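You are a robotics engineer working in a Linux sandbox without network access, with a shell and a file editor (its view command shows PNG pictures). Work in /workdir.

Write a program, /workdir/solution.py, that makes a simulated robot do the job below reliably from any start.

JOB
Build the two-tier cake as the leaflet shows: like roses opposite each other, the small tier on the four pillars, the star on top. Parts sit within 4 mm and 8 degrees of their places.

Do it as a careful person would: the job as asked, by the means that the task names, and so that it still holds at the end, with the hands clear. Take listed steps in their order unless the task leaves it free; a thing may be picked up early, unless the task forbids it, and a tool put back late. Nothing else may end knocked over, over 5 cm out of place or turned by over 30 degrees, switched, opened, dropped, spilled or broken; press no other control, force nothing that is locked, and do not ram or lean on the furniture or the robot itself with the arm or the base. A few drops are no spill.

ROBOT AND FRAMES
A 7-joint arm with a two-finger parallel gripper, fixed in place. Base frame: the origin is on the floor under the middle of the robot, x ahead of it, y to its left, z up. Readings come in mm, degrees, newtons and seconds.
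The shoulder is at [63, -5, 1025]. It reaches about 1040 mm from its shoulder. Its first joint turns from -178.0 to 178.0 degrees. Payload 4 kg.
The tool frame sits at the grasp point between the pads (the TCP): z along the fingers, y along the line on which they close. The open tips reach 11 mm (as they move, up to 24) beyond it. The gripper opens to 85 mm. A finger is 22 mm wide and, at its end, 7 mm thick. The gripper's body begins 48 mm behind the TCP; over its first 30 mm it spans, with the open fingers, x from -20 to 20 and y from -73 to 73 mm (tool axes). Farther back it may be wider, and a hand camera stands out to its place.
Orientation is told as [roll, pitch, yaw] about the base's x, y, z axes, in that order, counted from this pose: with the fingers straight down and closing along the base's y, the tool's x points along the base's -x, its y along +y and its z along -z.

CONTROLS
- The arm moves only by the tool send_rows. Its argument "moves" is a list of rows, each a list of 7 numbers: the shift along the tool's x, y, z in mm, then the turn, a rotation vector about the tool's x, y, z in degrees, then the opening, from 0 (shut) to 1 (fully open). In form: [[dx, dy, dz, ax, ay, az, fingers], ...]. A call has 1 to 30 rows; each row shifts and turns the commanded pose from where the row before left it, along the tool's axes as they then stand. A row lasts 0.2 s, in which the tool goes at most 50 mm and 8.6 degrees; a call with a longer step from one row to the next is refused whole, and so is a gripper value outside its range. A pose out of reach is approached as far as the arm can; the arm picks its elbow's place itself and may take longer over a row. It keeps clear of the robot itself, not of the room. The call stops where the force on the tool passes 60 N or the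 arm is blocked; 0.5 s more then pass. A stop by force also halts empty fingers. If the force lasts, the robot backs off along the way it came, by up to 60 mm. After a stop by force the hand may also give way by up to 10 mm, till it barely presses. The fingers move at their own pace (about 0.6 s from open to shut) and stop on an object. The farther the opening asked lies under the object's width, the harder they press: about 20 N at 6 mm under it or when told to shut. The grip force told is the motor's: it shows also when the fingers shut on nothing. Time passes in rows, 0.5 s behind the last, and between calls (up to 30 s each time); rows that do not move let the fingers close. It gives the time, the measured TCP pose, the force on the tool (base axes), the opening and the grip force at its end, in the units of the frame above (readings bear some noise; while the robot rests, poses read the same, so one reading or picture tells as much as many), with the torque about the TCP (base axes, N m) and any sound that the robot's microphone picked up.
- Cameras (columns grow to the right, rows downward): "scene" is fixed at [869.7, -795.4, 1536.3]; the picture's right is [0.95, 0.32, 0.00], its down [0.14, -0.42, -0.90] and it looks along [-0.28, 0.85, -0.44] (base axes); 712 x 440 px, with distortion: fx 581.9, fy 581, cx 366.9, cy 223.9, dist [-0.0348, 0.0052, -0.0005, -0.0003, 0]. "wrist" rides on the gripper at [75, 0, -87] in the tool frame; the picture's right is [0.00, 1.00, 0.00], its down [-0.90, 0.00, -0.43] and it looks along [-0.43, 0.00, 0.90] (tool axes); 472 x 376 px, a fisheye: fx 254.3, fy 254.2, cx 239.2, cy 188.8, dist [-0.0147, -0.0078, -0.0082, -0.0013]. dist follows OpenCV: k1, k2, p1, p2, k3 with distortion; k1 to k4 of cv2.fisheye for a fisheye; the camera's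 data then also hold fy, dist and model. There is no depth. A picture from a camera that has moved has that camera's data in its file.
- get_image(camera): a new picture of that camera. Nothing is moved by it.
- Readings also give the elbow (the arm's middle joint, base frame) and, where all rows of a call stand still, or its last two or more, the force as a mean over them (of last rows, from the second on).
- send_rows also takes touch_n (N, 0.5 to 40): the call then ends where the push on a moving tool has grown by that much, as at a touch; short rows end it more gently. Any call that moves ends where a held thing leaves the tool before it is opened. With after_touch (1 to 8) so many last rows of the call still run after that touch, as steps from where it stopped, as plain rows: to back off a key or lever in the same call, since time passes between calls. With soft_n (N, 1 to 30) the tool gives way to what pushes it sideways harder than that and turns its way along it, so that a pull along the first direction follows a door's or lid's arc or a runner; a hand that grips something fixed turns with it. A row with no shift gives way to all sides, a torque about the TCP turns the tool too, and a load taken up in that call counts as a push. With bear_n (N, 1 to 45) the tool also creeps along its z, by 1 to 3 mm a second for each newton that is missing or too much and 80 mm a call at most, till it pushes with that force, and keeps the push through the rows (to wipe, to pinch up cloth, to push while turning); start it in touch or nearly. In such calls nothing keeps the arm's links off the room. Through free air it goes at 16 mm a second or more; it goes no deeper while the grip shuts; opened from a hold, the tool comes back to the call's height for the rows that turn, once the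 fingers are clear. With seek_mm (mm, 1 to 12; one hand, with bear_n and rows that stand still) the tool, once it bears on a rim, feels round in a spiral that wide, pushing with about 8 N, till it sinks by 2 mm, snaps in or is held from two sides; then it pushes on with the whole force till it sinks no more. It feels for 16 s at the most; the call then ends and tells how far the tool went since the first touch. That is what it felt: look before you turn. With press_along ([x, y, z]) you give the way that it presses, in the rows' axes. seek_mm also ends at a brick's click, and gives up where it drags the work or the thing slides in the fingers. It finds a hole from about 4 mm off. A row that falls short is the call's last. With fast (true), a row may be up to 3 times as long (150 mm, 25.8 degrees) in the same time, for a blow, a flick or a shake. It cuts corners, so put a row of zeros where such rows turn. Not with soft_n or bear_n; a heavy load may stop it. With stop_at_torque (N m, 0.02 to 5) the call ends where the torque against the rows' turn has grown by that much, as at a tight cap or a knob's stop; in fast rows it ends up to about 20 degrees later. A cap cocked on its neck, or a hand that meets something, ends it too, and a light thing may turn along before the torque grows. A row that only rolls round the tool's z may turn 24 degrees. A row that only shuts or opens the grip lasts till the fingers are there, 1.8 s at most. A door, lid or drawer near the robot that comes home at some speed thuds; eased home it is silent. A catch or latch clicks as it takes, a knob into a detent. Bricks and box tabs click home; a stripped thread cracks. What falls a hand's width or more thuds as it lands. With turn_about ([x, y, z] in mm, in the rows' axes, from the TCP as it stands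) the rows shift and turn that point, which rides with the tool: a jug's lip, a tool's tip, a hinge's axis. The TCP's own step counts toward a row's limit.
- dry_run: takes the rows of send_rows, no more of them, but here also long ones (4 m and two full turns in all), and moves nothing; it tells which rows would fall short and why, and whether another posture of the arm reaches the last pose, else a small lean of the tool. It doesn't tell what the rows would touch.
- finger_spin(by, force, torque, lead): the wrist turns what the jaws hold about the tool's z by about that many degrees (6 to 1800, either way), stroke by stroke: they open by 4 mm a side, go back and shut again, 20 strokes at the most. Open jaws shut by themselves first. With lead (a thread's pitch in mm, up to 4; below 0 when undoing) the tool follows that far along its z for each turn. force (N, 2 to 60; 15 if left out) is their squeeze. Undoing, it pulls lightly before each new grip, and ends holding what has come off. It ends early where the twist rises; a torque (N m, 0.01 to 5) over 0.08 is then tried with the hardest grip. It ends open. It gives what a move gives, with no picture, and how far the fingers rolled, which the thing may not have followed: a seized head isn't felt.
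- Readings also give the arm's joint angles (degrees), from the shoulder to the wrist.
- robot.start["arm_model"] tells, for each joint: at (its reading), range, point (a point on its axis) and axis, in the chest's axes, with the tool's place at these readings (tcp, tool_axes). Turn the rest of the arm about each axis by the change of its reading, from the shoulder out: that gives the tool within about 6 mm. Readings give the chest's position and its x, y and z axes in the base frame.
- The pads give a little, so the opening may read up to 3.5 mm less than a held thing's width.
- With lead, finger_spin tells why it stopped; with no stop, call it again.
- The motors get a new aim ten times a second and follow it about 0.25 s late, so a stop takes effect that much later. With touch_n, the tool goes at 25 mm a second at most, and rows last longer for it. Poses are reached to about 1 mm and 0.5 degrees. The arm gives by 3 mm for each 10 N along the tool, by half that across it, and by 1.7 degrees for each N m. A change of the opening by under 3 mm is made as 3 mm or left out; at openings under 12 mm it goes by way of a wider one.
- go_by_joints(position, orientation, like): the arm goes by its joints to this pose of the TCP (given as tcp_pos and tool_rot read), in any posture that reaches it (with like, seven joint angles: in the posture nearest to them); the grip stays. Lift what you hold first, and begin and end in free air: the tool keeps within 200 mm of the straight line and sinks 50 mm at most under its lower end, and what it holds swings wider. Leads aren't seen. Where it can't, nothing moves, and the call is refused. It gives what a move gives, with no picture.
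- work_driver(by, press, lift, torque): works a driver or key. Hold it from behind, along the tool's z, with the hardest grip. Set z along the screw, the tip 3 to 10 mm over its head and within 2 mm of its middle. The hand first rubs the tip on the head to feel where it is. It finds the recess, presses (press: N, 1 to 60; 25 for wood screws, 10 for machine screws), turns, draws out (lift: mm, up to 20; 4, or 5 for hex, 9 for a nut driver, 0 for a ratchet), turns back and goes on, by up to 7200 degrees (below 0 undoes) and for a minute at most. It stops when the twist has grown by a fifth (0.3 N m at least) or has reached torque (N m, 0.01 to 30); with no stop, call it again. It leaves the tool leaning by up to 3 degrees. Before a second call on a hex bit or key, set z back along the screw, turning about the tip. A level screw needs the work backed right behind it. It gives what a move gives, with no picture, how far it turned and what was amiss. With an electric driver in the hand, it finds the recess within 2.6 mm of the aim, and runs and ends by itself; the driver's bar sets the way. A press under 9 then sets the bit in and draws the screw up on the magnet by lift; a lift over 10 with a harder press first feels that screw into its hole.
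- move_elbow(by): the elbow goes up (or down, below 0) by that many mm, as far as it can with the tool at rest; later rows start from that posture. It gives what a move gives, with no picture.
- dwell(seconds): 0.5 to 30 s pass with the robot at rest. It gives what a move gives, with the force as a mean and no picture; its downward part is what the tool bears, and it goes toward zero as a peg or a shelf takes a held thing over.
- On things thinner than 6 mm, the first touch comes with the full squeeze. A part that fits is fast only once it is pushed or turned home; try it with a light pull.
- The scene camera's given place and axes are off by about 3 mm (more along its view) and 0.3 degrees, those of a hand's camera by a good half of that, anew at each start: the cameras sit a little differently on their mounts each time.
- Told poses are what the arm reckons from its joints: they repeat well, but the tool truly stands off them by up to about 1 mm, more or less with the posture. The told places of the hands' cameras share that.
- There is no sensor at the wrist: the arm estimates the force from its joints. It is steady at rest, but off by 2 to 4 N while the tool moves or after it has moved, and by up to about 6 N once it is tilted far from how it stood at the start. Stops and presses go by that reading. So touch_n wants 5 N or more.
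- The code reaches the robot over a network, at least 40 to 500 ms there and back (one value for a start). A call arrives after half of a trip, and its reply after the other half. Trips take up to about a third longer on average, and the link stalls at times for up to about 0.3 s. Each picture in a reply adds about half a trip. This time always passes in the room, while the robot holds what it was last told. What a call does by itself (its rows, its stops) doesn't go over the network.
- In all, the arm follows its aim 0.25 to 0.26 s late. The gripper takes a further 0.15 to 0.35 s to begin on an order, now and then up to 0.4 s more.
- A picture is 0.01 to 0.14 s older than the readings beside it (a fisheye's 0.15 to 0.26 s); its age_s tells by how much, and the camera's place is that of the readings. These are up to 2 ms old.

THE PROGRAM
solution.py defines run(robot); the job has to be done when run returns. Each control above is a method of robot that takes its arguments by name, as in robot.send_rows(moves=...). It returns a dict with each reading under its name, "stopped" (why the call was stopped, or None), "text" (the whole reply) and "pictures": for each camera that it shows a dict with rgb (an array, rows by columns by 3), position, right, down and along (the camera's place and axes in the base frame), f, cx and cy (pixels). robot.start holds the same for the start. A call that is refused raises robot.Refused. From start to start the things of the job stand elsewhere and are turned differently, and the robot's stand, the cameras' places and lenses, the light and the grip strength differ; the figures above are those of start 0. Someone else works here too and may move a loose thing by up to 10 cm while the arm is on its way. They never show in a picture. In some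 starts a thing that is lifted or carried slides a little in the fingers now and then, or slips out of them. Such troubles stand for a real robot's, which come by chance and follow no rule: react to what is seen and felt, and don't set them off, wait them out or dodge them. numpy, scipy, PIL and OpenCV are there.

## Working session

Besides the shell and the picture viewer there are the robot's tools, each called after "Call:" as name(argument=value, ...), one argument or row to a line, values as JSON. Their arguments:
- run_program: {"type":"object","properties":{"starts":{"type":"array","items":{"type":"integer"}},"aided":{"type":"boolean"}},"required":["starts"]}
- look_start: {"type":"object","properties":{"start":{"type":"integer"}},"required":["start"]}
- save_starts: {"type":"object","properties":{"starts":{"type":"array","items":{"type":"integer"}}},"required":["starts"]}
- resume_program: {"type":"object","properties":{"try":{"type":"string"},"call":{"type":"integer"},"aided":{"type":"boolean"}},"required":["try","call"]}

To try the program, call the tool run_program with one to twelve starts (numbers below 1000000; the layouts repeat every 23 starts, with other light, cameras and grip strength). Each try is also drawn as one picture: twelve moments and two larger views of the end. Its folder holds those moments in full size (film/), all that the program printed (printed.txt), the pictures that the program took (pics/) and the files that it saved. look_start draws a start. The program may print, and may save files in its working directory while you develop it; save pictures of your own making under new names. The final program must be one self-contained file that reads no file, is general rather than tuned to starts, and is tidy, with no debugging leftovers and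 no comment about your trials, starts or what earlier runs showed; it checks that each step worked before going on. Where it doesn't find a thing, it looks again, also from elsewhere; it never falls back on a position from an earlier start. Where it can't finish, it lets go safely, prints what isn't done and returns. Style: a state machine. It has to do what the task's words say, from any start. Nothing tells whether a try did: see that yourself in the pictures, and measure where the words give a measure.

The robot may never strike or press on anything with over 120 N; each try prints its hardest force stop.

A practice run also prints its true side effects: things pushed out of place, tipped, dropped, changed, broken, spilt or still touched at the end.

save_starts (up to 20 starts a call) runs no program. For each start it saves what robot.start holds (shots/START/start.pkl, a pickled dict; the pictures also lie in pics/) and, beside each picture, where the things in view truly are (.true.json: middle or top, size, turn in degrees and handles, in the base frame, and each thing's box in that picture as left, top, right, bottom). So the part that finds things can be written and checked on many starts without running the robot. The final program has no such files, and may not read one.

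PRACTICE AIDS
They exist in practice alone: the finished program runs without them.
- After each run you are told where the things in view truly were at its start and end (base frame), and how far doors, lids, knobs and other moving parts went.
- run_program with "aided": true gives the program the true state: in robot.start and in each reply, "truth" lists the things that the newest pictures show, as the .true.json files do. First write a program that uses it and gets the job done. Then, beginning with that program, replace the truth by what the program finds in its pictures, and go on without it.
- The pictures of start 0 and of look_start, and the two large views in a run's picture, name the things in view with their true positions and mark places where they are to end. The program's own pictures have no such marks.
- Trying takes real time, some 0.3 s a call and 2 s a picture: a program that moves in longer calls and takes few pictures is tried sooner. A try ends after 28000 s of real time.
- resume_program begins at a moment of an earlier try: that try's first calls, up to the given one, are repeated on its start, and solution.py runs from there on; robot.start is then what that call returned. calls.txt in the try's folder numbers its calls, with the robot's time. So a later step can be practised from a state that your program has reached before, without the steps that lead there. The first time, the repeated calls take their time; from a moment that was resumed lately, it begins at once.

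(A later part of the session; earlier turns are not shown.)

```bash
cd /workdir && cat src/e_see.py
```

```text
# --------------------------------------------------------------------------------------
# Finding the cakes, the rack and the leaflet
# --------------------------------------------------------------------------------------
def top_view(view, frame, reach, pitch, image=None):
    """The picture laid onto the frame's x-y plane: (points, values, visible)."""
    steps = np.arange(-reach, reach + pitch / 2, pitch)
    points = frame.p + steps[None, :, None] * frame.R[:, 0] + steps[:, None, None] * frame.R[:, 1]
    return points, view.sample(view.rgb if image is None else image, points), view.sees(points)


def dark_spot(view, point, diameter, slack=3.0):
    """The middle of the round, level hole of that size near the point, or None."""
    pitch = diameter / 24
    points, rgb, visible = top_view(view, Pose(point, np.eye(3)), diameter + slack, pitch)
    grey = rgb.mean(-1)
    near = length(points - point) < diameter / 2 + slack
    if not visible[near].all():
        return None
    dark, light = np.percentile(grey[near], 4), np.percentile(grey[visible], 70)
    if dark > 0.8 * light:
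        return None
    labels, count = ndimage.label(grey < (dark + light) / 2)
    for label in range(1, count + 1):
        inside = points[labels == label]
        size = 2 * pitch * np.sqrt(len(inside) / np.pi)
        middle = inside.mean(0)
        if (0.65 < size / diameter < 1.35 and length(middle - point) < slack
                and length(inside - middle).max() < 0.65 * size + 0.4):
            return middle
    return None


def dark_dots(view, height):
    """Where small dark dots on a lighter ground would lie, were they at that height."""
    grey = cv2.GaussianBlur(view.rgb.mean(-1), (0, 0), 0.6)
    ground = cv2.morphologyEx(grey, cv2.MORPH_CLOSE, np.ones((25, 25), np.uint8))
    mask = ((grey < 0.68 * ground) & (ground > 70)).astype(np.uint8)
    _, _, stats, middles = cv2.connectedComponentsWithStats(mask)
    area, box = stats[1:, 4], stats[1:, 2] * stats[1:, 3]
    middles = middles[1:][(area >= 4) & (area < 600) & (area > 0.45 * box)]
    middles = middles[view.ray(middles)[:, 2] < -0.15]
    points = view.on_plane(middles, height * Z)
    return points[view.sees(points)] if len(points) else points


def fit_level(model, seen):
    """The level pose that lays the model's points onto the seen ones, and the worst miss."""
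    a, b = model - model.mean(0), seen - seen.mean(0)
    rotation = turn(Z, np.degrees(np.arctan2(np.cross(a, b)[:, 2].sum(), dot(a, b).sum())))
    pose = Pose(seen.mean(0) - rotation @ model.mean(0), rotation)
    return pose, length(pose.apply(model) - seen).max()


def match_pattern(pattern, dots, least, slack=4.0):
    """Level poses under which at least that many of the pattern's points fall on dots."""
    found = []
    spacing = length(dots[:, None] - dots[None])
    for pair in itertools.combinations(range(len(pattern)), 2):
        model = pattern[list(pair)]
        for ends in np.argwhere(np.abs(spacing - length(model[1] - model[0])) < slack):
            pose = fit_level(model, dots[ends])[0]
            gaps = length(pose.apply(pattern)[:, None] - dots[None])
            hit = gaps.min(1) < slack
            if hit.sum() >= least:
                pose, miss = fit_level(pattern[hit], dots[gaps.argmin(1)[hit]])
                found.append((-hit.sum(), miss, pose))
    return [pose for _, _, pose in sorted(found, key=lambda entry: entry[:2])]


def nearest_quarter(pose, yaw):
    """The fourfold symmetric pose, turned by quarters to lie nearest to that yaw."""
    return Pose(pose.p, turn(Z, yaw + wrap(pose.yaw - yaw, 90.0)))


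CAKE_HOLES = flat(ROSE_HOLES + PILLAR_HOLES)
CAKE_HOLE_SIZES = [ROSE_HOLE] * 4 + [PILLAR_HOLE] * 4


def cake_holes(view, cake, slack=3.0):
    """The open holes of the large tier that show: {index: place}."""
    spots = {index: dark_spot(view, point, CAKE_HOLE_SIZES[index], slack)
             for index, point in enumerate(cake.apply(CAKE_HOLES))}
    return {index: spot for index, spot in spots.items() if spot is not None}


def find_cake(view, height, yaw=0.0):
    """The pose of the large tier's top, from at least four open holes."""
    best, most = None, 3
    for guess in match_pattern(CAKE_HOLES, dark_dots(view, height), 4, 5.0)[:12]:
        guess = nearest_quarter(guess, yaw)
        holes = cake_holes(view, guess, 5.0)
        if len(holes) > most and is_icing(view, guess.apply(ring(45.0))):
            pose, miss = fit_level(CAKE_HOLES[list(holes)], np.array(list(holes.values())))
            if miss < 4:
                best, most = pose, len(holes)
    return best


def is_icing(view, points):
    """Whether the points look plain and pale."""
    seen = view.sees(points)
    if seen.sum() < 6:
        return False
    rgb = view.sample(view.rgb, points[seen])
    pale = (rgb.min(-1) > 0.55 * rgb.max(-1)) & (rgb.mean(-1) > 0.6 * np.median(rgb.mean(-1)))
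    return pale.mean() > 0.75 and np.median(rgb.mean(-1)) > np.median(view.rgb.mean(-1))


def calibrate(views, cake):
    """Fits the camera's seat (in place) and the large tier's pose to its holes in all views."""
    mount, sightings = views[0].mount, []
    for view in views:
        holes = cake_holes(view, cake, 7.0)
        if len(holes) >= 5:
            sightings.append((view, list(holes), view.project(np.array(list(holes.values())))))
    if len(sightings) < 3:
        raise Trouble("the large tier's holes do not show in enough pictures")

    def misses(values):
        mount[:] = values[:6]
        pose, slips = level_pose(*values[6:10]), values[10:].reshape(-1, 3)
        parts = [(view.project(pose.apply(CAKE_HOLES[index]) + slip) - pixels).ravel() / 0.2
                 for (view, index, pixels), slip in zip(sightings, slips)]
        return np.concatenate(parts + [values[:3] / 1.8, values[3:6] / 0.2, slips.ravel() / 0.3])

    fit = least_squares(misses, np.r_[mount, cake.p, cake.yaw, np.zeros(3 * len(sightings))],
                        loss="soft_l1", f_scale=2.0)
    mount[:] = fit.x[:6]
    return level_pose(*fit.x[6:10]), np.sqrt(np.mean(fit.fun ** 2))


def blueness(view):
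    rgb = view.rgb + 4
    return (rgb[..., 2] - rgb[..., 0]) / (rgb[..., 2] + rgb[..., 0])


def find_rack(views, counter, cake):
    """The bench frame, from the rack's row of rose sockets on its blue top."""
    left, right, front, back = RACK_OUTLINE
    top = flat(list(itertools.product(np.linspace(left + 7, right - 7, 18),
                                      np.linspace(front + 7, -20, 6))))
    sockets, blues, guesses = flat(RACK_ROSE_SOCKETS), [blueness(view) for view in views], []
    for view, blue in zip(views, blues):
        dots = dark_dots(view, counter + RACK_HEIGHT)
        if len(dots) > 1:
            on_blue = view.sample(blue, dots + 8 * X) > 0.03
            guesses += [guess for guess in match_pattern(sockets, dots[on_blue], 2, 3.0)
                        if guess.local(cake.p)[0] < 0]

    def score(guess):
        points = guess.apply(top)
        seen = np.array([view.sees(points) & (angle_between(view.eye - points, Z) < 45)
                         for view in views])
        blue = seen * np.array([view.sample(image, points) for view, image in zip(views, blues)])
        is_blue = blue > max(0.6 * np.median(blue.max(0)), 0.07)
        return np.mean(is_blue.sum(0) >= np.maximum(seen.sum(0) / 2, 1))

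    best = max(guesses, key=score, default=None)
    return None if best is None or score(best) < 0.87 else best.shifted(-RACK_HEIGHT * Z)


def refine_rack(views, bench):
    """The bench frame fitted to the rose sockets in several views, or None."""
    sockets, model, seen = flat(RACK_ROSE_SOCKETS) + RACK_HEIGHT * Z, [], []
    for view, socket in itertools.product(views, sockets):
        point = bench.apply(socket)
        if angle_between(view.eye - point, Z) < 35:
            spot = dark_spot(view, point, ROSE_HOLE, 6.0)
            if spot is not None:
                model.append(socket)
                seen.append(spot)
    if len(np.unique(model, axis=0)) < 2:
        return None
    return fit_level(np.array(model), np.array(seen))[0]


def beads(view, guess, radius):
    """How well a ring of pink beads shows around the guess: their redness over the icing's."""
    rgb = view.rgb + 4
    red = (rgb[..., 0] - rgb[..., 1]) / (rgb[..., 0] + rgb[..., 1])
    on, inside = guess + ring(radius, 60), guess + ring(radius - 10, 60)
    seen = view.sees(on) & view.sees(inside)
    if seen.sum() < 20:
        return 0.0
    return float(np.median((view.sample(red, on) - view.sample(red, inside))[seen]))


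def find_tier_top(view, height, allowed):
    """The star's hole in the small tier's top, at that height and an allowed place, or None."""
    dots = [point for point in dark_dots(view, height) if allowed(point)
            and is_icing(view, point + ring(25.0)) and beads(view, point, TIER_RADIUS - 4) > 0.012]
    spots = [dark_spot(view, point, STAR_HOLE) for point in dots]
    spots = [spot for spot in spots if spot is not None]
    return max(spots, key=lambda spot: beads(view, spot, TIER_RADIUS - 4), default=None)


def find_tier(views, base, yaw, allowed):
    """The pose of the small tier's underside, which is at the height base, or None."""
    tops = [(view, find_tier_top(view, base + TIER_HEIGHT, allowed)) for view in views]
    tops = [(view, top) for view, top in tops if top is not None]
    if not tops:
        return None
    middle = np.median([top for _, top in tops], axis=0) - TIER_HEIGHT * Z
    plate, radius, turns = middle + PLATE_THICKNESS * Z, length(PILLAR_HOLES[0]), []
    for view, top in tops:
        centre = np.r_[top[:2], plate[2]]
        for point in dark_dots(view, plate[2]):
            spot = dark_spot(view, point, PLATE_HOLE) if abs(length(point - centre) - radius) < 4 \
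                else None
            if spot is not None:
                turns.append(wrap(bearing(spot - centre) - 45 - yaw, 90.0))
    if len(turns) < 2:
        return None
    turns = turns[0] + wrap(np.array(turns) - turns[0], 90.0)
    return level_pose(*middle, yaw + np.mean(turns[np.abs(turns - np.median(turns)) < 3]))


def leaflet_frame(bench, middle, foot, yaw):
    """The leaflet's face: origin in the middle of its foot, x to the right, y up the sheet."""
    return bench.times(Pose(np.array([middle, foot, 0.0]),
                            turn(Z, yaw) @ turn(X, 90 - LEAFLET_LEAN)))


def find_leaflet(views, bench, cake):
    """The leaflet's face behind the large tier: the plane on which the views agree."""
    greys = [cv2.GaussianBlur(view.rgb.mean(-1), (0, 0), 1.2) for view in views]
    details = [np.clip((grey - cv2.GaussianBlur(grey, (0, 0), 6)) / 15, -1, 1) for grey in greys]
    sheet = flat(list(itertools.product(np.arange(-150, 151, 6), np.arange(10, 200, 6))))
    middle, behind = bench.local(cake.p)[:2] + [0, BOARD_RADIUS]

    def showing(view, points):
        over_cake = view.on_plane(view.project(points), cake.p)
        return view.sees(points) & ((length(over_cake - cake.p) > CAKE_RADIUS + 5)
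                                    | (points[..., 2] > cake.p[2]))

    def agreement(place):
        points = leaflet_frame(bench, middle, *place).apply(sheet)
        seen = np.array([showing(view, points) for view in views])
        values = seen * np.array([view.sample(d, points) for view, d in zip(views, details)])
        power = (values ** 2).sum(0)
        return (values.sum(0) ** 2 - power).sum() / (((seen.sum(0) - 1) * power).sum() + 100)

    best = max(itertools.product(behind + np.arange(-10, 180, 8), range(-16, 17, 4)), key=agreement)
    best = max((np.add(best, step) for step in itertools.product(range(-6, 7, 2), range(-3, 4))),
               key=agreement)
    if agreement(best) < 0.25:
        return None

    def edges(shift):
        face, contrast = leaflet_frame(bench, middle, *best), 0.0
        for side, view in itertools.product((-1, 1), views):
            inside, outside = (face.apply(flat([(shift + side * (LEAFLET_WIDTH / 2 + across), up)
                                                for up in range(10, 200, 8)])) for across in (-5, 5))
            step = (view.sample(view.rgb, inside) - view.sample(view.rgb, outside))[:, 0]
            contrast += np.clip(step, -20, 40)[showing(view, inside) & showing(view, outside)].sum()
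        return contrast

    face = leaflet_frame(bench, middle, *best)
    return face.shifted(max(range(-140, 141, 4), key=edges) * face.R[:, 0])
```

```bash
cd /workdir && cat src/f_parts.py
```

```text
# --------------------------------------------------------------------------------------
# Finding the roses
# --------------------------------------------------------------------------------------
def tint(view, colour):
    """How much of the colour each pixel has; 0 where it is merely tinged."""
    if colour not in view.tints:
        r, g, b = np.moveaxis(view.rgb, -1, 0)
        amount, least = {"pink": (np.minimum(r - g, r + 2 * b - 3 * g), 0.13),
                         "yellow": (np.minimum(np.minimum(r, g) - b, 5 * g - 2 * r - 3 * b), 0.26),
                         "green": (g - np.maximum(r, b), 0.04)}[colour]
        purity = amount / (view.rgb.max(-1) + 25)
        view.tints[colour] = amount * np.clip(purity / least - 0.7, 0, 1).astype(np.float32)
    return view.tints[colour]


def facing(view, point):
    """A frame at the point whose z runs along the line of sight."""
    return Pose(point, axes(point - view.eye, view.pose.R[:, 0]))


def head_at(view, colour, point, sizes=(250, 760)):
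    """The middle of the rose head that shows at the point, as far away as that, or None."""
    for _ in range(2):
        points, amount, _ = top_view(view, facing(view, point), 27, 0.75, tint(view, colour))
        off = length(points - point)
        level = np.percentile(amount[off < 10], 70)
        if level < 18:
            return None
        mask = ndimage.binary_closing(amount > 0.42 * level, iterations=2)
        mask = ndimage.binary_opening(ndimage.binary_fill_holes(mask), iterations=5)
        labels, count = ndimage.label(mask)
        if not labels[off < 10].any():
            return None
        inside = points[labels == np.bincount(labels[(off < 10) & mask]).argmax()]
        point = inside.mean(0)
    whole = sizes[0] < len(inside) * 0.75 ** 2 < sizes[1] and length(inside - point).max() < 20
    return point if whole else None


def head_rays(view, colour):
    """Lines of sight to the patches of that colour."""
    smooth = cv2.GaussianBlur(tint(view, colour), (0, 0), 3.0) * view.unhidden
    peaks = (smooth == cv2.dilate(smooth, np.ones((15, 15), np.uint8))) & (smooth > 18)
    pixels = np.argwhere(peaks)[np.argsort(-smooth[peaks])[:14], ::-1]
    return view.ray(pixels.astype(float))


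def locate_head(views, colour, point):
    """The head near the point from all views that show it: (place, those views), or None."""
    for _ in range(2):
        spots = [(view, head_at(view, colour, point)) for view in views
                 if view.scale(point) > 0.5 and view.sees(facing(view, point).apply(ring(12, 8))).all()]
        looked = len(spots)
        spots = [(view, unit(spot - view.eye)) for view, spot in spots if spot is not None]
        while True:
            if len(spots) < max(2, looked / 2):
                return None
            eyes, rays = np.array([view.eye for view, _ in spots]), np.array([r for _, r in spots])
            point, miss = intersect(eyes, rays)
            if miss < 3.5:
                break
            spots.pop(int(length(np.cross(rays, point - eyes)).argmax()))
        if angle_between(rays[:, None], rays[None]).max() < 12:
            return None
    return point, [view for view, _ in spots]


def find_heads(views, colour, plausible):
    """The places of the rose heads of that colour, the best seen first."""
    sights = [(view, head_rays(view, colour)) for view in views]
    tried, heads = [], []
    for (one, rays_one), (other, rays_other) in itertools.combinations(sights, 2):
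        for rays in itertools.product(rays_one, rays_other):
            point, miss = intersect([one.eye, other.eye], rays)
            if miss > 5 or not plausible(point) or any(length(point - p) < 9 for p in tried):
                continue
            tried.append(point)
            found = locate_head(views, colour, point)
            if found and plausible(found[0]):
                heads.append(found)
                tried.append(found[0])
    result = []
    for place, _ in sorted(heads, key=lambda head: -len(head[1])):
        if all(length(place - other) > 18 for other in result):
            result.append(place)
    return result


def stem_axis(views, head, allowed):
    """The allowed direction from the head's middle to the stem's tip; None if no stem shows."""
    along = np.arange(14.0, ROSE_TIP + 8, 2.0)
    weights = np.where(along < ROSE_TIP - 3, 1.0, np.where(along > ROSE_TIP + 1, -1.5, 0.0))
    greens = [cv2.GaussianBlur(tint(view, "green"), (0, 0), 1.2 * view.scale(head))
              for view in views]

    def scores(directions):
        points = head + directions[:, None] * along[:, None]
        total = sum(view.sample(green, points) @ weights / (weights > 0).sum()
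                    for view, green in zip(views, greens))
        return np.where(allowed(directions), total / len(views), -99)

    rises = np.linspace(-1, 1, 2000)
    directions = heading(np.arange(2000) * 137.508) * np.sqrt(1 - rises ** 2)[:, None] \
        + rises[:, None] * Z
    best = directions[scores(directions).argmax()]
    grid = flat(list(itertools.product(np.linspace(-0.12, 0.12, 17), repeat=2)))
    directions = unit(best + grid @ axes(best, np.array([0.6, 0.8, 0.1])).T)
    values = scores(directions)
    return directions[values.argmax()] if values.max() > 4 else None


def stem_marks(view, rose):
    """Lines of sight to the stem's middle near the guess, and to its tip (or None)."""
    sight = unit(rose.p - view.eye)
    slant = length(np.cross(sight, rose.axis))
    across, green = unit(np.cross(sight, rose.axis)), tint(view, "green")
    clear = (ROSE_RADIUS + 3) / max(slant, 0.01) if dot(sight, rose.axis) > -0.3 else 17.0
    offsets, marks, levels = np.arange(-8, 8.1, 0.4), [], []
    for along in np.arange(clear, ROSE_TIP - 3, 2.0):
        points = rose.p + along * rose.axis + offsets[:, None] * across
        amount = view.sample(green, points)
        labels = ndimage.label(amount > 0.6 * amount.max())[0]
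        run = labels == labels[amount.argmax()]
        if amount.max() > 8 and not run[0] and not run[-1] and run.sum() < 20:
            marks.append(points[run].mean(0))
            levels.append(amount.max())
    marks = [mark for mark, level in zip(marks, levels) if level > 0.5 * np.median(levels)]
    if len(marks) < 2:
        return [], None
    onward = unit(marks[-1] - marks[0]) if len(marks) > 4 else rose.axis
    points = np.mean(marks[-3:], axis=0) + np.arange(0, 24, 0.25)[:, None] * onward
    fades = view.sample(green, points) < 0.35 * np.median(levels)
    tip = points[fades.argmax()] if fades.any() and view.sees(points[fades.argmax()]) else None
    return unit(np.array(marks) - view.eye), None if tip is None else unit(tip - view.eye)


def moved(part, change):
    """The part shifted by change[:3] and turned about its own x and y by change[3:]."""
    swing = Rotation.from_rotvec([*change[3:5], 0], degrees=True).as_matrix()
    return Pose(part.p + change[:3], part.R @ swing)


def fit_rose(views, colour, guess, doubt):
    """The rose's pose from its head and stem; doubt is the guess's, in mm and degrees.

    Returns the pose and the number of views that show the tip."""
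    rose, change = guess, np.zeros(5)
    for _ in range(3):
        sights = []
        for view in views:
            head = head_at(view, colour, rose.p + ROSE_MIDDLE * rose.axis)
            if head is not None:
                sights.append((view.eye, unit(head - view.eye), *stem_marks(view, rose)))
        if not sights:
            return None, 0

        def misses(values):
            pose, parts = moved(guess, values), [values / doubt]
            for eye, head, stem, tip in sights:
                parts.append(np.cross(head, pose.p + ROSE_MIDDLE * pose.axis - eye) / 0.8)
                if len(stem):
                    parts.append(stem @ unit(np.cross(pose.p - eye, pose.axis))
                                 * length(pose.p - eye) / 0.5)
                if tip is not None:
                    parts.append(np.cross(tip, pose.p + (ROSE_TIP - 0.5) * pose.axis - eye) / 0.4)
            return np.concatenate(parts)

        change = least_squares(misses, change, loss="soft_l1", f_scale=2.0).x
        rose = moved(guess, change)
    return rose, sum(tip is not None for *_, tip in sights)


def along_axis(point, axis):
    """A pose with that origin and z axis, its x axis as high as can be."""
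    return Pose(point, axes(axis, Z + 0.01 * X))


def lying_rose(views, colour, head, floor):
    """The pose of the rose with that head, or None if its stem does not show."""
    axis = stem_axis(views, head, lambda ways: head[2] + ROSE_TIP * ways[:, 2] > floor - 2)
    if axis is None:
        return None
    rose, tips = fit_rose(views, colour, along_axis(head, axis), np.array([20, 20, 20, 30, 30]))
    return along_axis(rose.p, rose.axis) if tips else None


def held_rose(view, colour, guess):
    """The pose of the rose in the hand, or None if its tip does not show."""
    head = head_at(view, colour, guess.p)
    if head is None:
        return None
    axis = stem_axis([view], head, lambda ways: angle_between(ways, guess.axis) < 35)
    if axis is None:
        return None
    start = Pose(guess.p, axes(axis, guess.R[:, 0]))
    rose, tips = fit_rose([view], colour, start, np.array([2, 2, 2, 15, 15]))
    return rose if tips else None


def rose_shows(view, colour, rose):
    """Whether the head's colour fills the place where the rose should be."""
    points = facing(view, rose.p).apply(np.concatenate([ring(radius, 16) for radius in (4, 7.5)]))
    amount = view.sample(tint(view, colour), points)
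    return np.mean(amount > max(6, 0.15 * np.percentile(amount, 80))) > 0.85
```

```bash
cd /workdir && cat src/g_plan.py
```

```text
# --------------------------------------------------------------------------------------
# The parts and the room
# --------------------------------------------------------------------------------------
class Kind:
    """A sort of part, made of round pieces (start, end, radius) along its axis."""

    def __init__(self, name, pieces):
        self.name, self.pieces, self.tip = name, pieces, pieces[-1][1]
        self.spheres = np.pad(np.concatenate([
            ring(radius, 12 if radius < 30 else 36) + along * Z for start, end, radius in pieces
            for along in np.linspace(start, end, 2 + int((end - start) / 15))]), ((0, 0), (0, 1)))

    def solids(self, pose):
        if self is STAR:
            return [Box(pose, (-STAR_RADIUS, STAR_RADIUS), (-6, 6), (-STAR_RADIUS - 3, STAR_TIP))]
        return [Cylinder(pose.p, pose.axis, radius, start, end)
                for start, end, radius in self.pieces]


ROSE = Kind("rose", [(ROSE_TOP, ROSE_BASE, ROSE_RADIUS), (ROSE_BASE, ROSE_TIP, 2.5)])
PILLAR = Kind("pillar", [(PILLAR_TOP, PILLAR_CAP, 4.0), (PILLAR_CAP, PILLAR_BASE, PILLAR_RADIUS),
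                         (PILLAR_BASE, PILLAR_TIP, 5.5)])
STAR = Kind("star", [(-STAR_RADIUS, STAR_RADIUS, STAR_RADIUS), (STAR_RADIUS, STAR_TIP, 2.5)])
TIER = Kind("small tier", [(0.0, PLATE_THICKNESS, PLATE_RADIUS),
                           (PLATE_THICKNESS, TIER_HEIGHT, TIER_RADIUS + 3)])

# A part in the hand: its pose in the tool frame and its width between the pads.
Load = namedtuple("Load", "kind hold width cost")


def loads(kind, width, slants, depths, offsets=(0,), along=0.0, skew=0.0):
    """Ways to hold a part by the point that far along its axis, skew to the pads by that angle.

    Slants (from the fingers to the axis) and depths (beyond the TCP) come with their costs."""
    return [Load(kind, Pose(np.array([offset, 0.0, depth]), turn(Z, skew) @ turn(Y, slant))
                 .times(Pose(-along * Z, np.eye(3))), width,
                 slants[slant] + depths[depth] + abs(offset) / 10)
            for slant, depth, offset in itertools.product(slants, depths, offsets)]


# For inserting, a part is held so that the wrist camera sees its tip. Any hold will do for
# laying it down somewhere better: by the head's sides, by the stem, or by the head's ends.
ANY_SLANT = {side * slant: abs(slant - 90) / 60 for side in (-1, 1) for slant in range(30, 166, 15)}
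STEEP_SLANT = {side * slant: abs(slant - 90) / 30 for side in (-1, 1) for slant in (72, 90, 108)}
TO_INSERT = {
    ROSE: loads(ROSE, 26.0, {20: 0.0, 28: 0.1, 12: 0.3, 36: 0.7}, {15: 0.0, 19: 0.2}, (0, -3)),
    PILLAR: loads(PILLAR, 22.0, {0: 0.0, 12: 0.5}, {0: 0.0, 8: 0.5}),
    STAR: loads(STAR, STAR_THICKNESS, {20: 0.0, 28: 0.4}, {16: 0.0}),
}
TO_LAY = {
    ROSE: loads(ROSE, 26.0, ANY_SLANT, {17: 0.0, 20: 0.2, 23: 1.0})
    + loads(ROSE, 5.0, ANY_SLANT, {19: 2.0, 22: 2.3}, along=26.0)
    + [load for skew, depth in ((25, 19), (45, 19), (68, 28), (90, 28)) for side in (-1, 1)
       for load in loads(ROSE, 27.0, STEEP_SLANT, {depth: 1.5 + skew / 45}, (0, -5, 5),
                         skew=side * skew)],
}


def around(part, hold, rolls):
    """The tool poses that hold the part in that way, rolled about the part's axis."""
    return [Pose(part.p, part.R @ roll).times(hold.inverse()) for roll in turn(Z, rolls)]


def upright(kind, tip, across=X):
    """The pose of a part that stands with its tip there."""
    return Pose(tip + kind.tip * Z, axes(-Z, across))


def fixtures(bench):
    """The furniture and the fixed things that stand by the rack."""
    left, right, front, back = RACK_OUTLINE
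    far = 2000.0
    return {
        "counter": [Box(bench, (COUNTER_END, far), (COUNTER_FRONT, far), (-far, 0))],
        "rack": [Box(bench, (left, right), (front, back), (0, RACK_HEIGHT))],
        "side table": [Box(bench, (-far, COUNTER_END + 15), (-270, far), (-far, -20))],
        "shelf": [Box(bench, (COUNTER_END - 100, far), (425, far), (0, 315))],
        "fountain kit": [Box(bench, (158, 212), (-80, 77), (0, 10)),
                         Cylinder(bench.apply([184, -48, 0]), Z, 14, 0, 152),
                         Cylinder(bench.apply([184, 42, 0]), Z, 27, 0, 156),
                         Cylinder(bench.apply([332, 12, 0]), Z, 95, 0, 45),
                         Box(bench, (440, far), (COUNTER_FRONT, far), (0, 200)),
                         Box(bench, (280, far), (205, far), (0, 290))],
    }


def cake_solids(cake):
    return [Cylinder(cake.p, Z, CAKE_RADIUS + 2, -CAKE_HEIGHT, 1),
            Cylinder(cake.p, Z, BOARD_RADIUS, -CAKE_HEIGHT, 14 - CAKE_HEIGHT)]


def leaflet_solids(face):
    half = LEAFLET_WIDTH / 2 + 6
    return [Box(face, (-half, half), (0, LEAFLET_LENGTH + 6), (-120, 4))]


# --------------------------------------------------------------------------------------
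# Planning
# --------------------------------------------------------------------------------------
FIRM = ("counter", "rack")      # things that a light touch does no harm


class Planner:
    """Chooses poses and ways that are in reach and clear of things: {name: solids}."""

    def __init__(self, arm):
        self.arm, self.kinematics, self.things = arm, arm.kinematics, {}

    def gaps(self, poses, opening, load=None, ignored=()):
        """For each tool pose, how far the hand and its load stay from everything."""
        spheres = hand_spheres(opening)
        if load is not None:
            held = load.kind.spheres.copy()
            held[:, :3] = load.hold.apply(held[:, :3])
            spheres = np.vstack([spheres, held])
        solids = [solid for name, solids in self.things.items() if name not in ignored
                  for solid in solids]
        return clearance(solids, *stacked(poses), spheres)

    def costs(self, options, opening, least, ample, load=None, ignored=()):
        """The cost of each option, a list of tool poses: inf if too tight or out of reach."""
        count = len(options[0])
        poses = [pose for option in options for pose in option]
        result = self.kinematics.strain(poses).reshape(-1, count).max(1)
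        tightness = np.zeros(len(options))
        loose = [name for name in self.things if name not in FIRM]
        for (left_out, enough), stage in itertools.product(
                ((loose, least + 3), ([*FIRM, *ignored], ample)), range(count)):
            alive = np.flatnonzero(np.isfinite(result))
            if len(alive):
                gaps = self.gaps([options[i][stage] for i in alive], opening, load, left_out)
                tightness[alive] = np.maximum(tightness[alive], (enough - gaps) / (enough - least))
                result[tightness > 1] = np.inf
        return result + 3 * tightness ** 2

    def detours(self, poses):
        """The cost of the wrist's turn from where it is to each pose."""
        joints = self.kinematics.solve(*stacked([self.arm.aim] + poses))[0]
        return np.abs(joints[1:] - joints[0])[:, 4:].max(1) / 180

    def viewpoint(self, eye, target, load=None):
        """A tool pose from which the camera, at or above eye, shows the target well."""
        rows = {-0.25: 0.0, -0.05: 0.1, -0.45: 0.3}
        choices = list(itertools.product(rows, np.arange(0.0, 360.0, 20.0)))
        for rise in (0, 30, 60, 110):
            poses = [Pose(eye + rise * Z, axes(target - eye - rise * Z, heading(roll))
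                          @ axes([0, row, 1], X).T).times(self.arm.camera.inverse())
                     for row, roll in choices]
            costs = self.costs([[pose] for pose in poses], self.arm.opening, 20, 35, load)
            costs += self.detours(poses) + [rows[row] for row, _ in choices]
            if costs.min() < 4:
                return poses[costs.argmin()]
        return None

    def ways(self, start, goal, level):
        """Curves from start to goal, the most direct first; level ones turn only about z."""
        joints = self.kinematics.solve(*stacked([start, goal]))[0]
        distance = length(goal.p - start.p)
        inward = -self.kinematics.outward((start.p + goal.p) / 2)
        for rise, pull, (early, late) in itertools.product(
                (0, 50, 110, 180, 270), (0, 110, -110), ((0, 1), (0.25, 0.75), (0.5, 1), (0, 0.5))):
            count = int(8 + (distance + 2 * rise) / 12 + np.abs(joints[1] - joints[0]).max() / 4)
            t = np.linspace(0, 1, count)[:, None]
            top = max(start.p[2], goal.p[2]) + rise
            handles = [p + (top - p[2]) * Z * (rise > 0) + pull * inward for p in (start.p, goal.p)]
            places = ((1 - t) ** 3 * start.p + 3 * t * (1 - t) ** 2 * handles[0]
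                      + 3 * t ** 2 * (1 - t) * handles[1] + t ** 3 * goal.p)
            share = np.clip((t - early) / (late - early), 0, 1)
            share = share ** 2 * (3 - 2 * share)
            if level or start.gap(goal)[1] < 25:
                whole = Rotation.from_matrix(start.R.T @ goal.R).as_rotvec()
                rotations = start.R @ Rotation.from_rotvec(share * whole).as_matrix()
            else:
                rotations = self.kinematics.rotations(joints[0] + share * (joints[1] - joints[0]))
            rotations[-1] = goal.R
            yield [Pose(p, R) for p, R in zip(places, rotations)]

    def route(self, start, goal, load):
        """A clear way from start (left out) to goal, or None."""
        ends = self.gaps([start, goal], self.arm.opening, load)
        for path in self.ways(start, goal, load is not None and load.kind is TIER):
            places, rotations = stacked(path)
            joints, strain = self.kinematics.solve(places, rotations)
            entered = np.isfinite(strain).argmax()
            if (not np.isfinite(strain[entered:]).all()
                    or np.abs(np.diff(joints[entered:], axis=0)).max(initial=0) > 70):
                continue
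            wanted = np.minimum(18, np.minimum(ends[0] - 2 + 0.2 * length(places - start.p),
                                               ends[1] - 2 + 0.2 * length(places - goal.p)))
            if (self.gaps(path, self.arm.opening, load) > wanted).all():
                return path[1:]
        return None

    def home(self):
        """An easy pose high over the counter's front."""
        outward = self.kinematics.outward(self.arm.aim.p)
        return Pose(self.kinematics.shoulder + 430 * outward + 190 * Z,
                    axes(-Z * cos(15) + outward * sin(15), outward))

    def travel(self, goal, load=None):
        """Moves through free air to the goal, if need be by way of another posture."""
        arm = self.arm
        path = self.route(arm.aim, goal, load)
        if path is None or not arm.reaches(path):
            if load is not None and load.kind is TIER:
                raise Trouble("no level way for the small tier")
            self.reset_posture(load)
            path = self.route(arm.aim, goal, load)
            if path is None or not arm.reaches(path):
                raise Trouble("no clear way to the next pose")
        if not arm.glide(path):
            raise Trouble(f"the arm did not arrive ({arm.stopped})")

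    def reset_posture(self, load):
        arm, home = self.arm, self.home()
        path = self.route(arm.aim, home, load)
        if path is None or not arm.reaches(path):
            path = self.route(arm.aim, Pose(home.p, arm.aim.R), load)
        if path is None or not (arm.glide(path) or arm.pose.p[2] > home.p[2] - 40):
            raise Trouble("no clear way up")
        arm.jump(home, self.kinematics.solve(*stacked([home]))[0][0])

    def pick_options(self, name, parts, load, rolls, least=2.0):
        """The tool poses that take the part, at any of its poses, in that way; and their costs."""
        grasps = [grasp for part in parts for grasp in around(part, load.hold, rolls)]
        options = [[grasp, grasp.shifted(-18 * grasp.axis), grasp.shifted(-APPROACH * grasp.axis),
                    grasp.shifted(20 * Z), grasp.shifted(45 * Z)] for grasp in grasps]
        return grasps, load.cost + self.costs(options, load.width + SPARE_OPENING, least,
                                              least + 10, ignored=[name])

    def insert_options(self, load, hole, depth, across=None):
        """The tool poses that hold the load with its tip in the hole's mouth, and their costs."""
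        rolls = np.arange(0.0, 360.0, 10.0) if across is None else np.array([0.0, 180.0])
        tools = around(upright(load.kind, hole, X if across is None else across), load.hold, rolls)
        options = [[tool.shifted(-depth * Z), tool.shifted(-depth * Z - 30 * tool.axis),
                    tool.shifted(HOVER * Z), tool.shifted(60 * Z)] for tool in tools]
        return tools, self.costs(options, load.width + SPARE_OPENING, 4, 14)

    def resting_places(self, name, kind, bench):
        """Poses in which the part could lie free, with the cost of taking it up to insert it."""
        height = kind.pieces[1 if kind is PILLAR else 0][2] + 1.5
        spots = [(x, -52, RACK_HEIGHT + height) for x in range(-100, 101, 25)]
        spots += [(x, y, height) for x in range(-110, 111, 55) for y in (90, 130, 170)]
        parts = [Pose(bench.apply(spot), axes(heading(bench.yaw + angle), Z))
                 for spot in spots for angle in np.arange(0.0, 360.0, 22.5)]
        others = [solid for key, solids in self.things.items() for solid in solids
                  if key not in (name, *FIRM)]
        free = np.minimum(clearance(others, *stacked(parts), kind.spheres), 12 + 9 * clearance(
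            self.things["rack"], *stacked(parts), kind.spheres))
        parts = [part for part, gap in zip(parts, free) if gap > 14]
        again = np.min([self.pick_options(name, parts, load, np.array([0.0, 180.0]))[1]
                        .reshape(-1, 2).min(1) for load in TO_INSERT[kind]], axis=0)
        costs = np.minimum(again, 6.0) + (np.maximum(45 - free[free > 14], 0) / 20) ** 2
        order = np.argsort(costs)
        chosen = np.r_[order[:12], order[12::8]]
        return [parts[i] for i in chosen], costs[chosen]

    def lay_options(self, name, load, places):
        """The tool poses that lay the load at one of these resting places, and their costs."""
        tools, costs = self.pick_options(name, places[0], load._replace(cost=0.0),
                                         np.array([0.0, 180.0]))
        return tools, costs + np.repeat(places[1], 2)

    def plan_pick(self, name, part, choices, onward, rolls):
        """The cheapest (cost, tool pose, load), counting the cost onward(load); or None."""
        best = (np.inf, None, None)
        for load in sorted(choices, key=lambda load: load.cost):
            if load.cost >= best[0]:
                break
            grasps, costs = self.pick_options(name, [part], load, rolls)
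            costs += self.detours(grasps) / 3
            if costs.min() < best[0]:
                best = min(best, (costs.min() + onward(load), grasps[costs.argmin()], load),
                           key=lambda plan: plan[0])
        return best if np.isfinite(best[0]) else None

    def plan_tier(self, tier, seat):
        """(tool pose, load, the tier's pose on the pillars) for the best pinch of the plate.

        The hand is pitched to keep its knuckles off the counter, so the closing fingers tip the
        plate about the stand's far edge."""
        plans, picks, puts = [], [], []
        for side, spoke, offset, skew, quarter in itertools.product(
                (-1, 1), range(4), (0, -12, 12), range(-45, 46, 15), range(4)):
            rim = heading(90.0 * spoke + offset)
            forward = -heading(90.0 * spoke + offset + skew)
            tips = (TIER_RADIUS + 9 + abs(skew) / 9) * rim + PLATE_THICKNESS / 2 * Z
            hand = Pose(tips - 24 * forward, axes(forward, side * np.cross(Z, forward)))
            way = tier.R @ forward
            grasp = tier.turned(np.cross(Z, way), TIER_PITCH, tier.p + STAND_RADIUS * way).times(hand)
            goal = Pose(seat.p, seat.R @ turn(Z, 90.0 * quarter))
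            put = goal.times(hand)
            plans.append((grasp, Load(TIER, hand.inverse(), PLATE_THICKNESS,
                                      (skew / 25) ** 2 + abs(offset) / 40), goal))
            picks.append([grasp, grasp.shifted(-APPROACH * way), grasp.shifted(-APPROACH * way + 60 * Z),
                          tier.times(hand).shifted(120 * Z)])
            puts.append([put, put.shifted(-40 * put.axis), put.shifted(45 * Z)])
        costs = np.repeat(self.costs(picks[::4], TIER_OPENING, 2.5, 8, ignored=["small tier"]), 4)
        costs += self.costs(puts, TIER_RELEASE, 2.0, 7)
        costs += [load.cost + grasp.gap(goal.times(load.hold.inverse()))[1] / 90
                  for grasp, load, goal in plans]
        return [plans[i] for i in np.argsort(costs) if np.isfinite(costs[i])]
```

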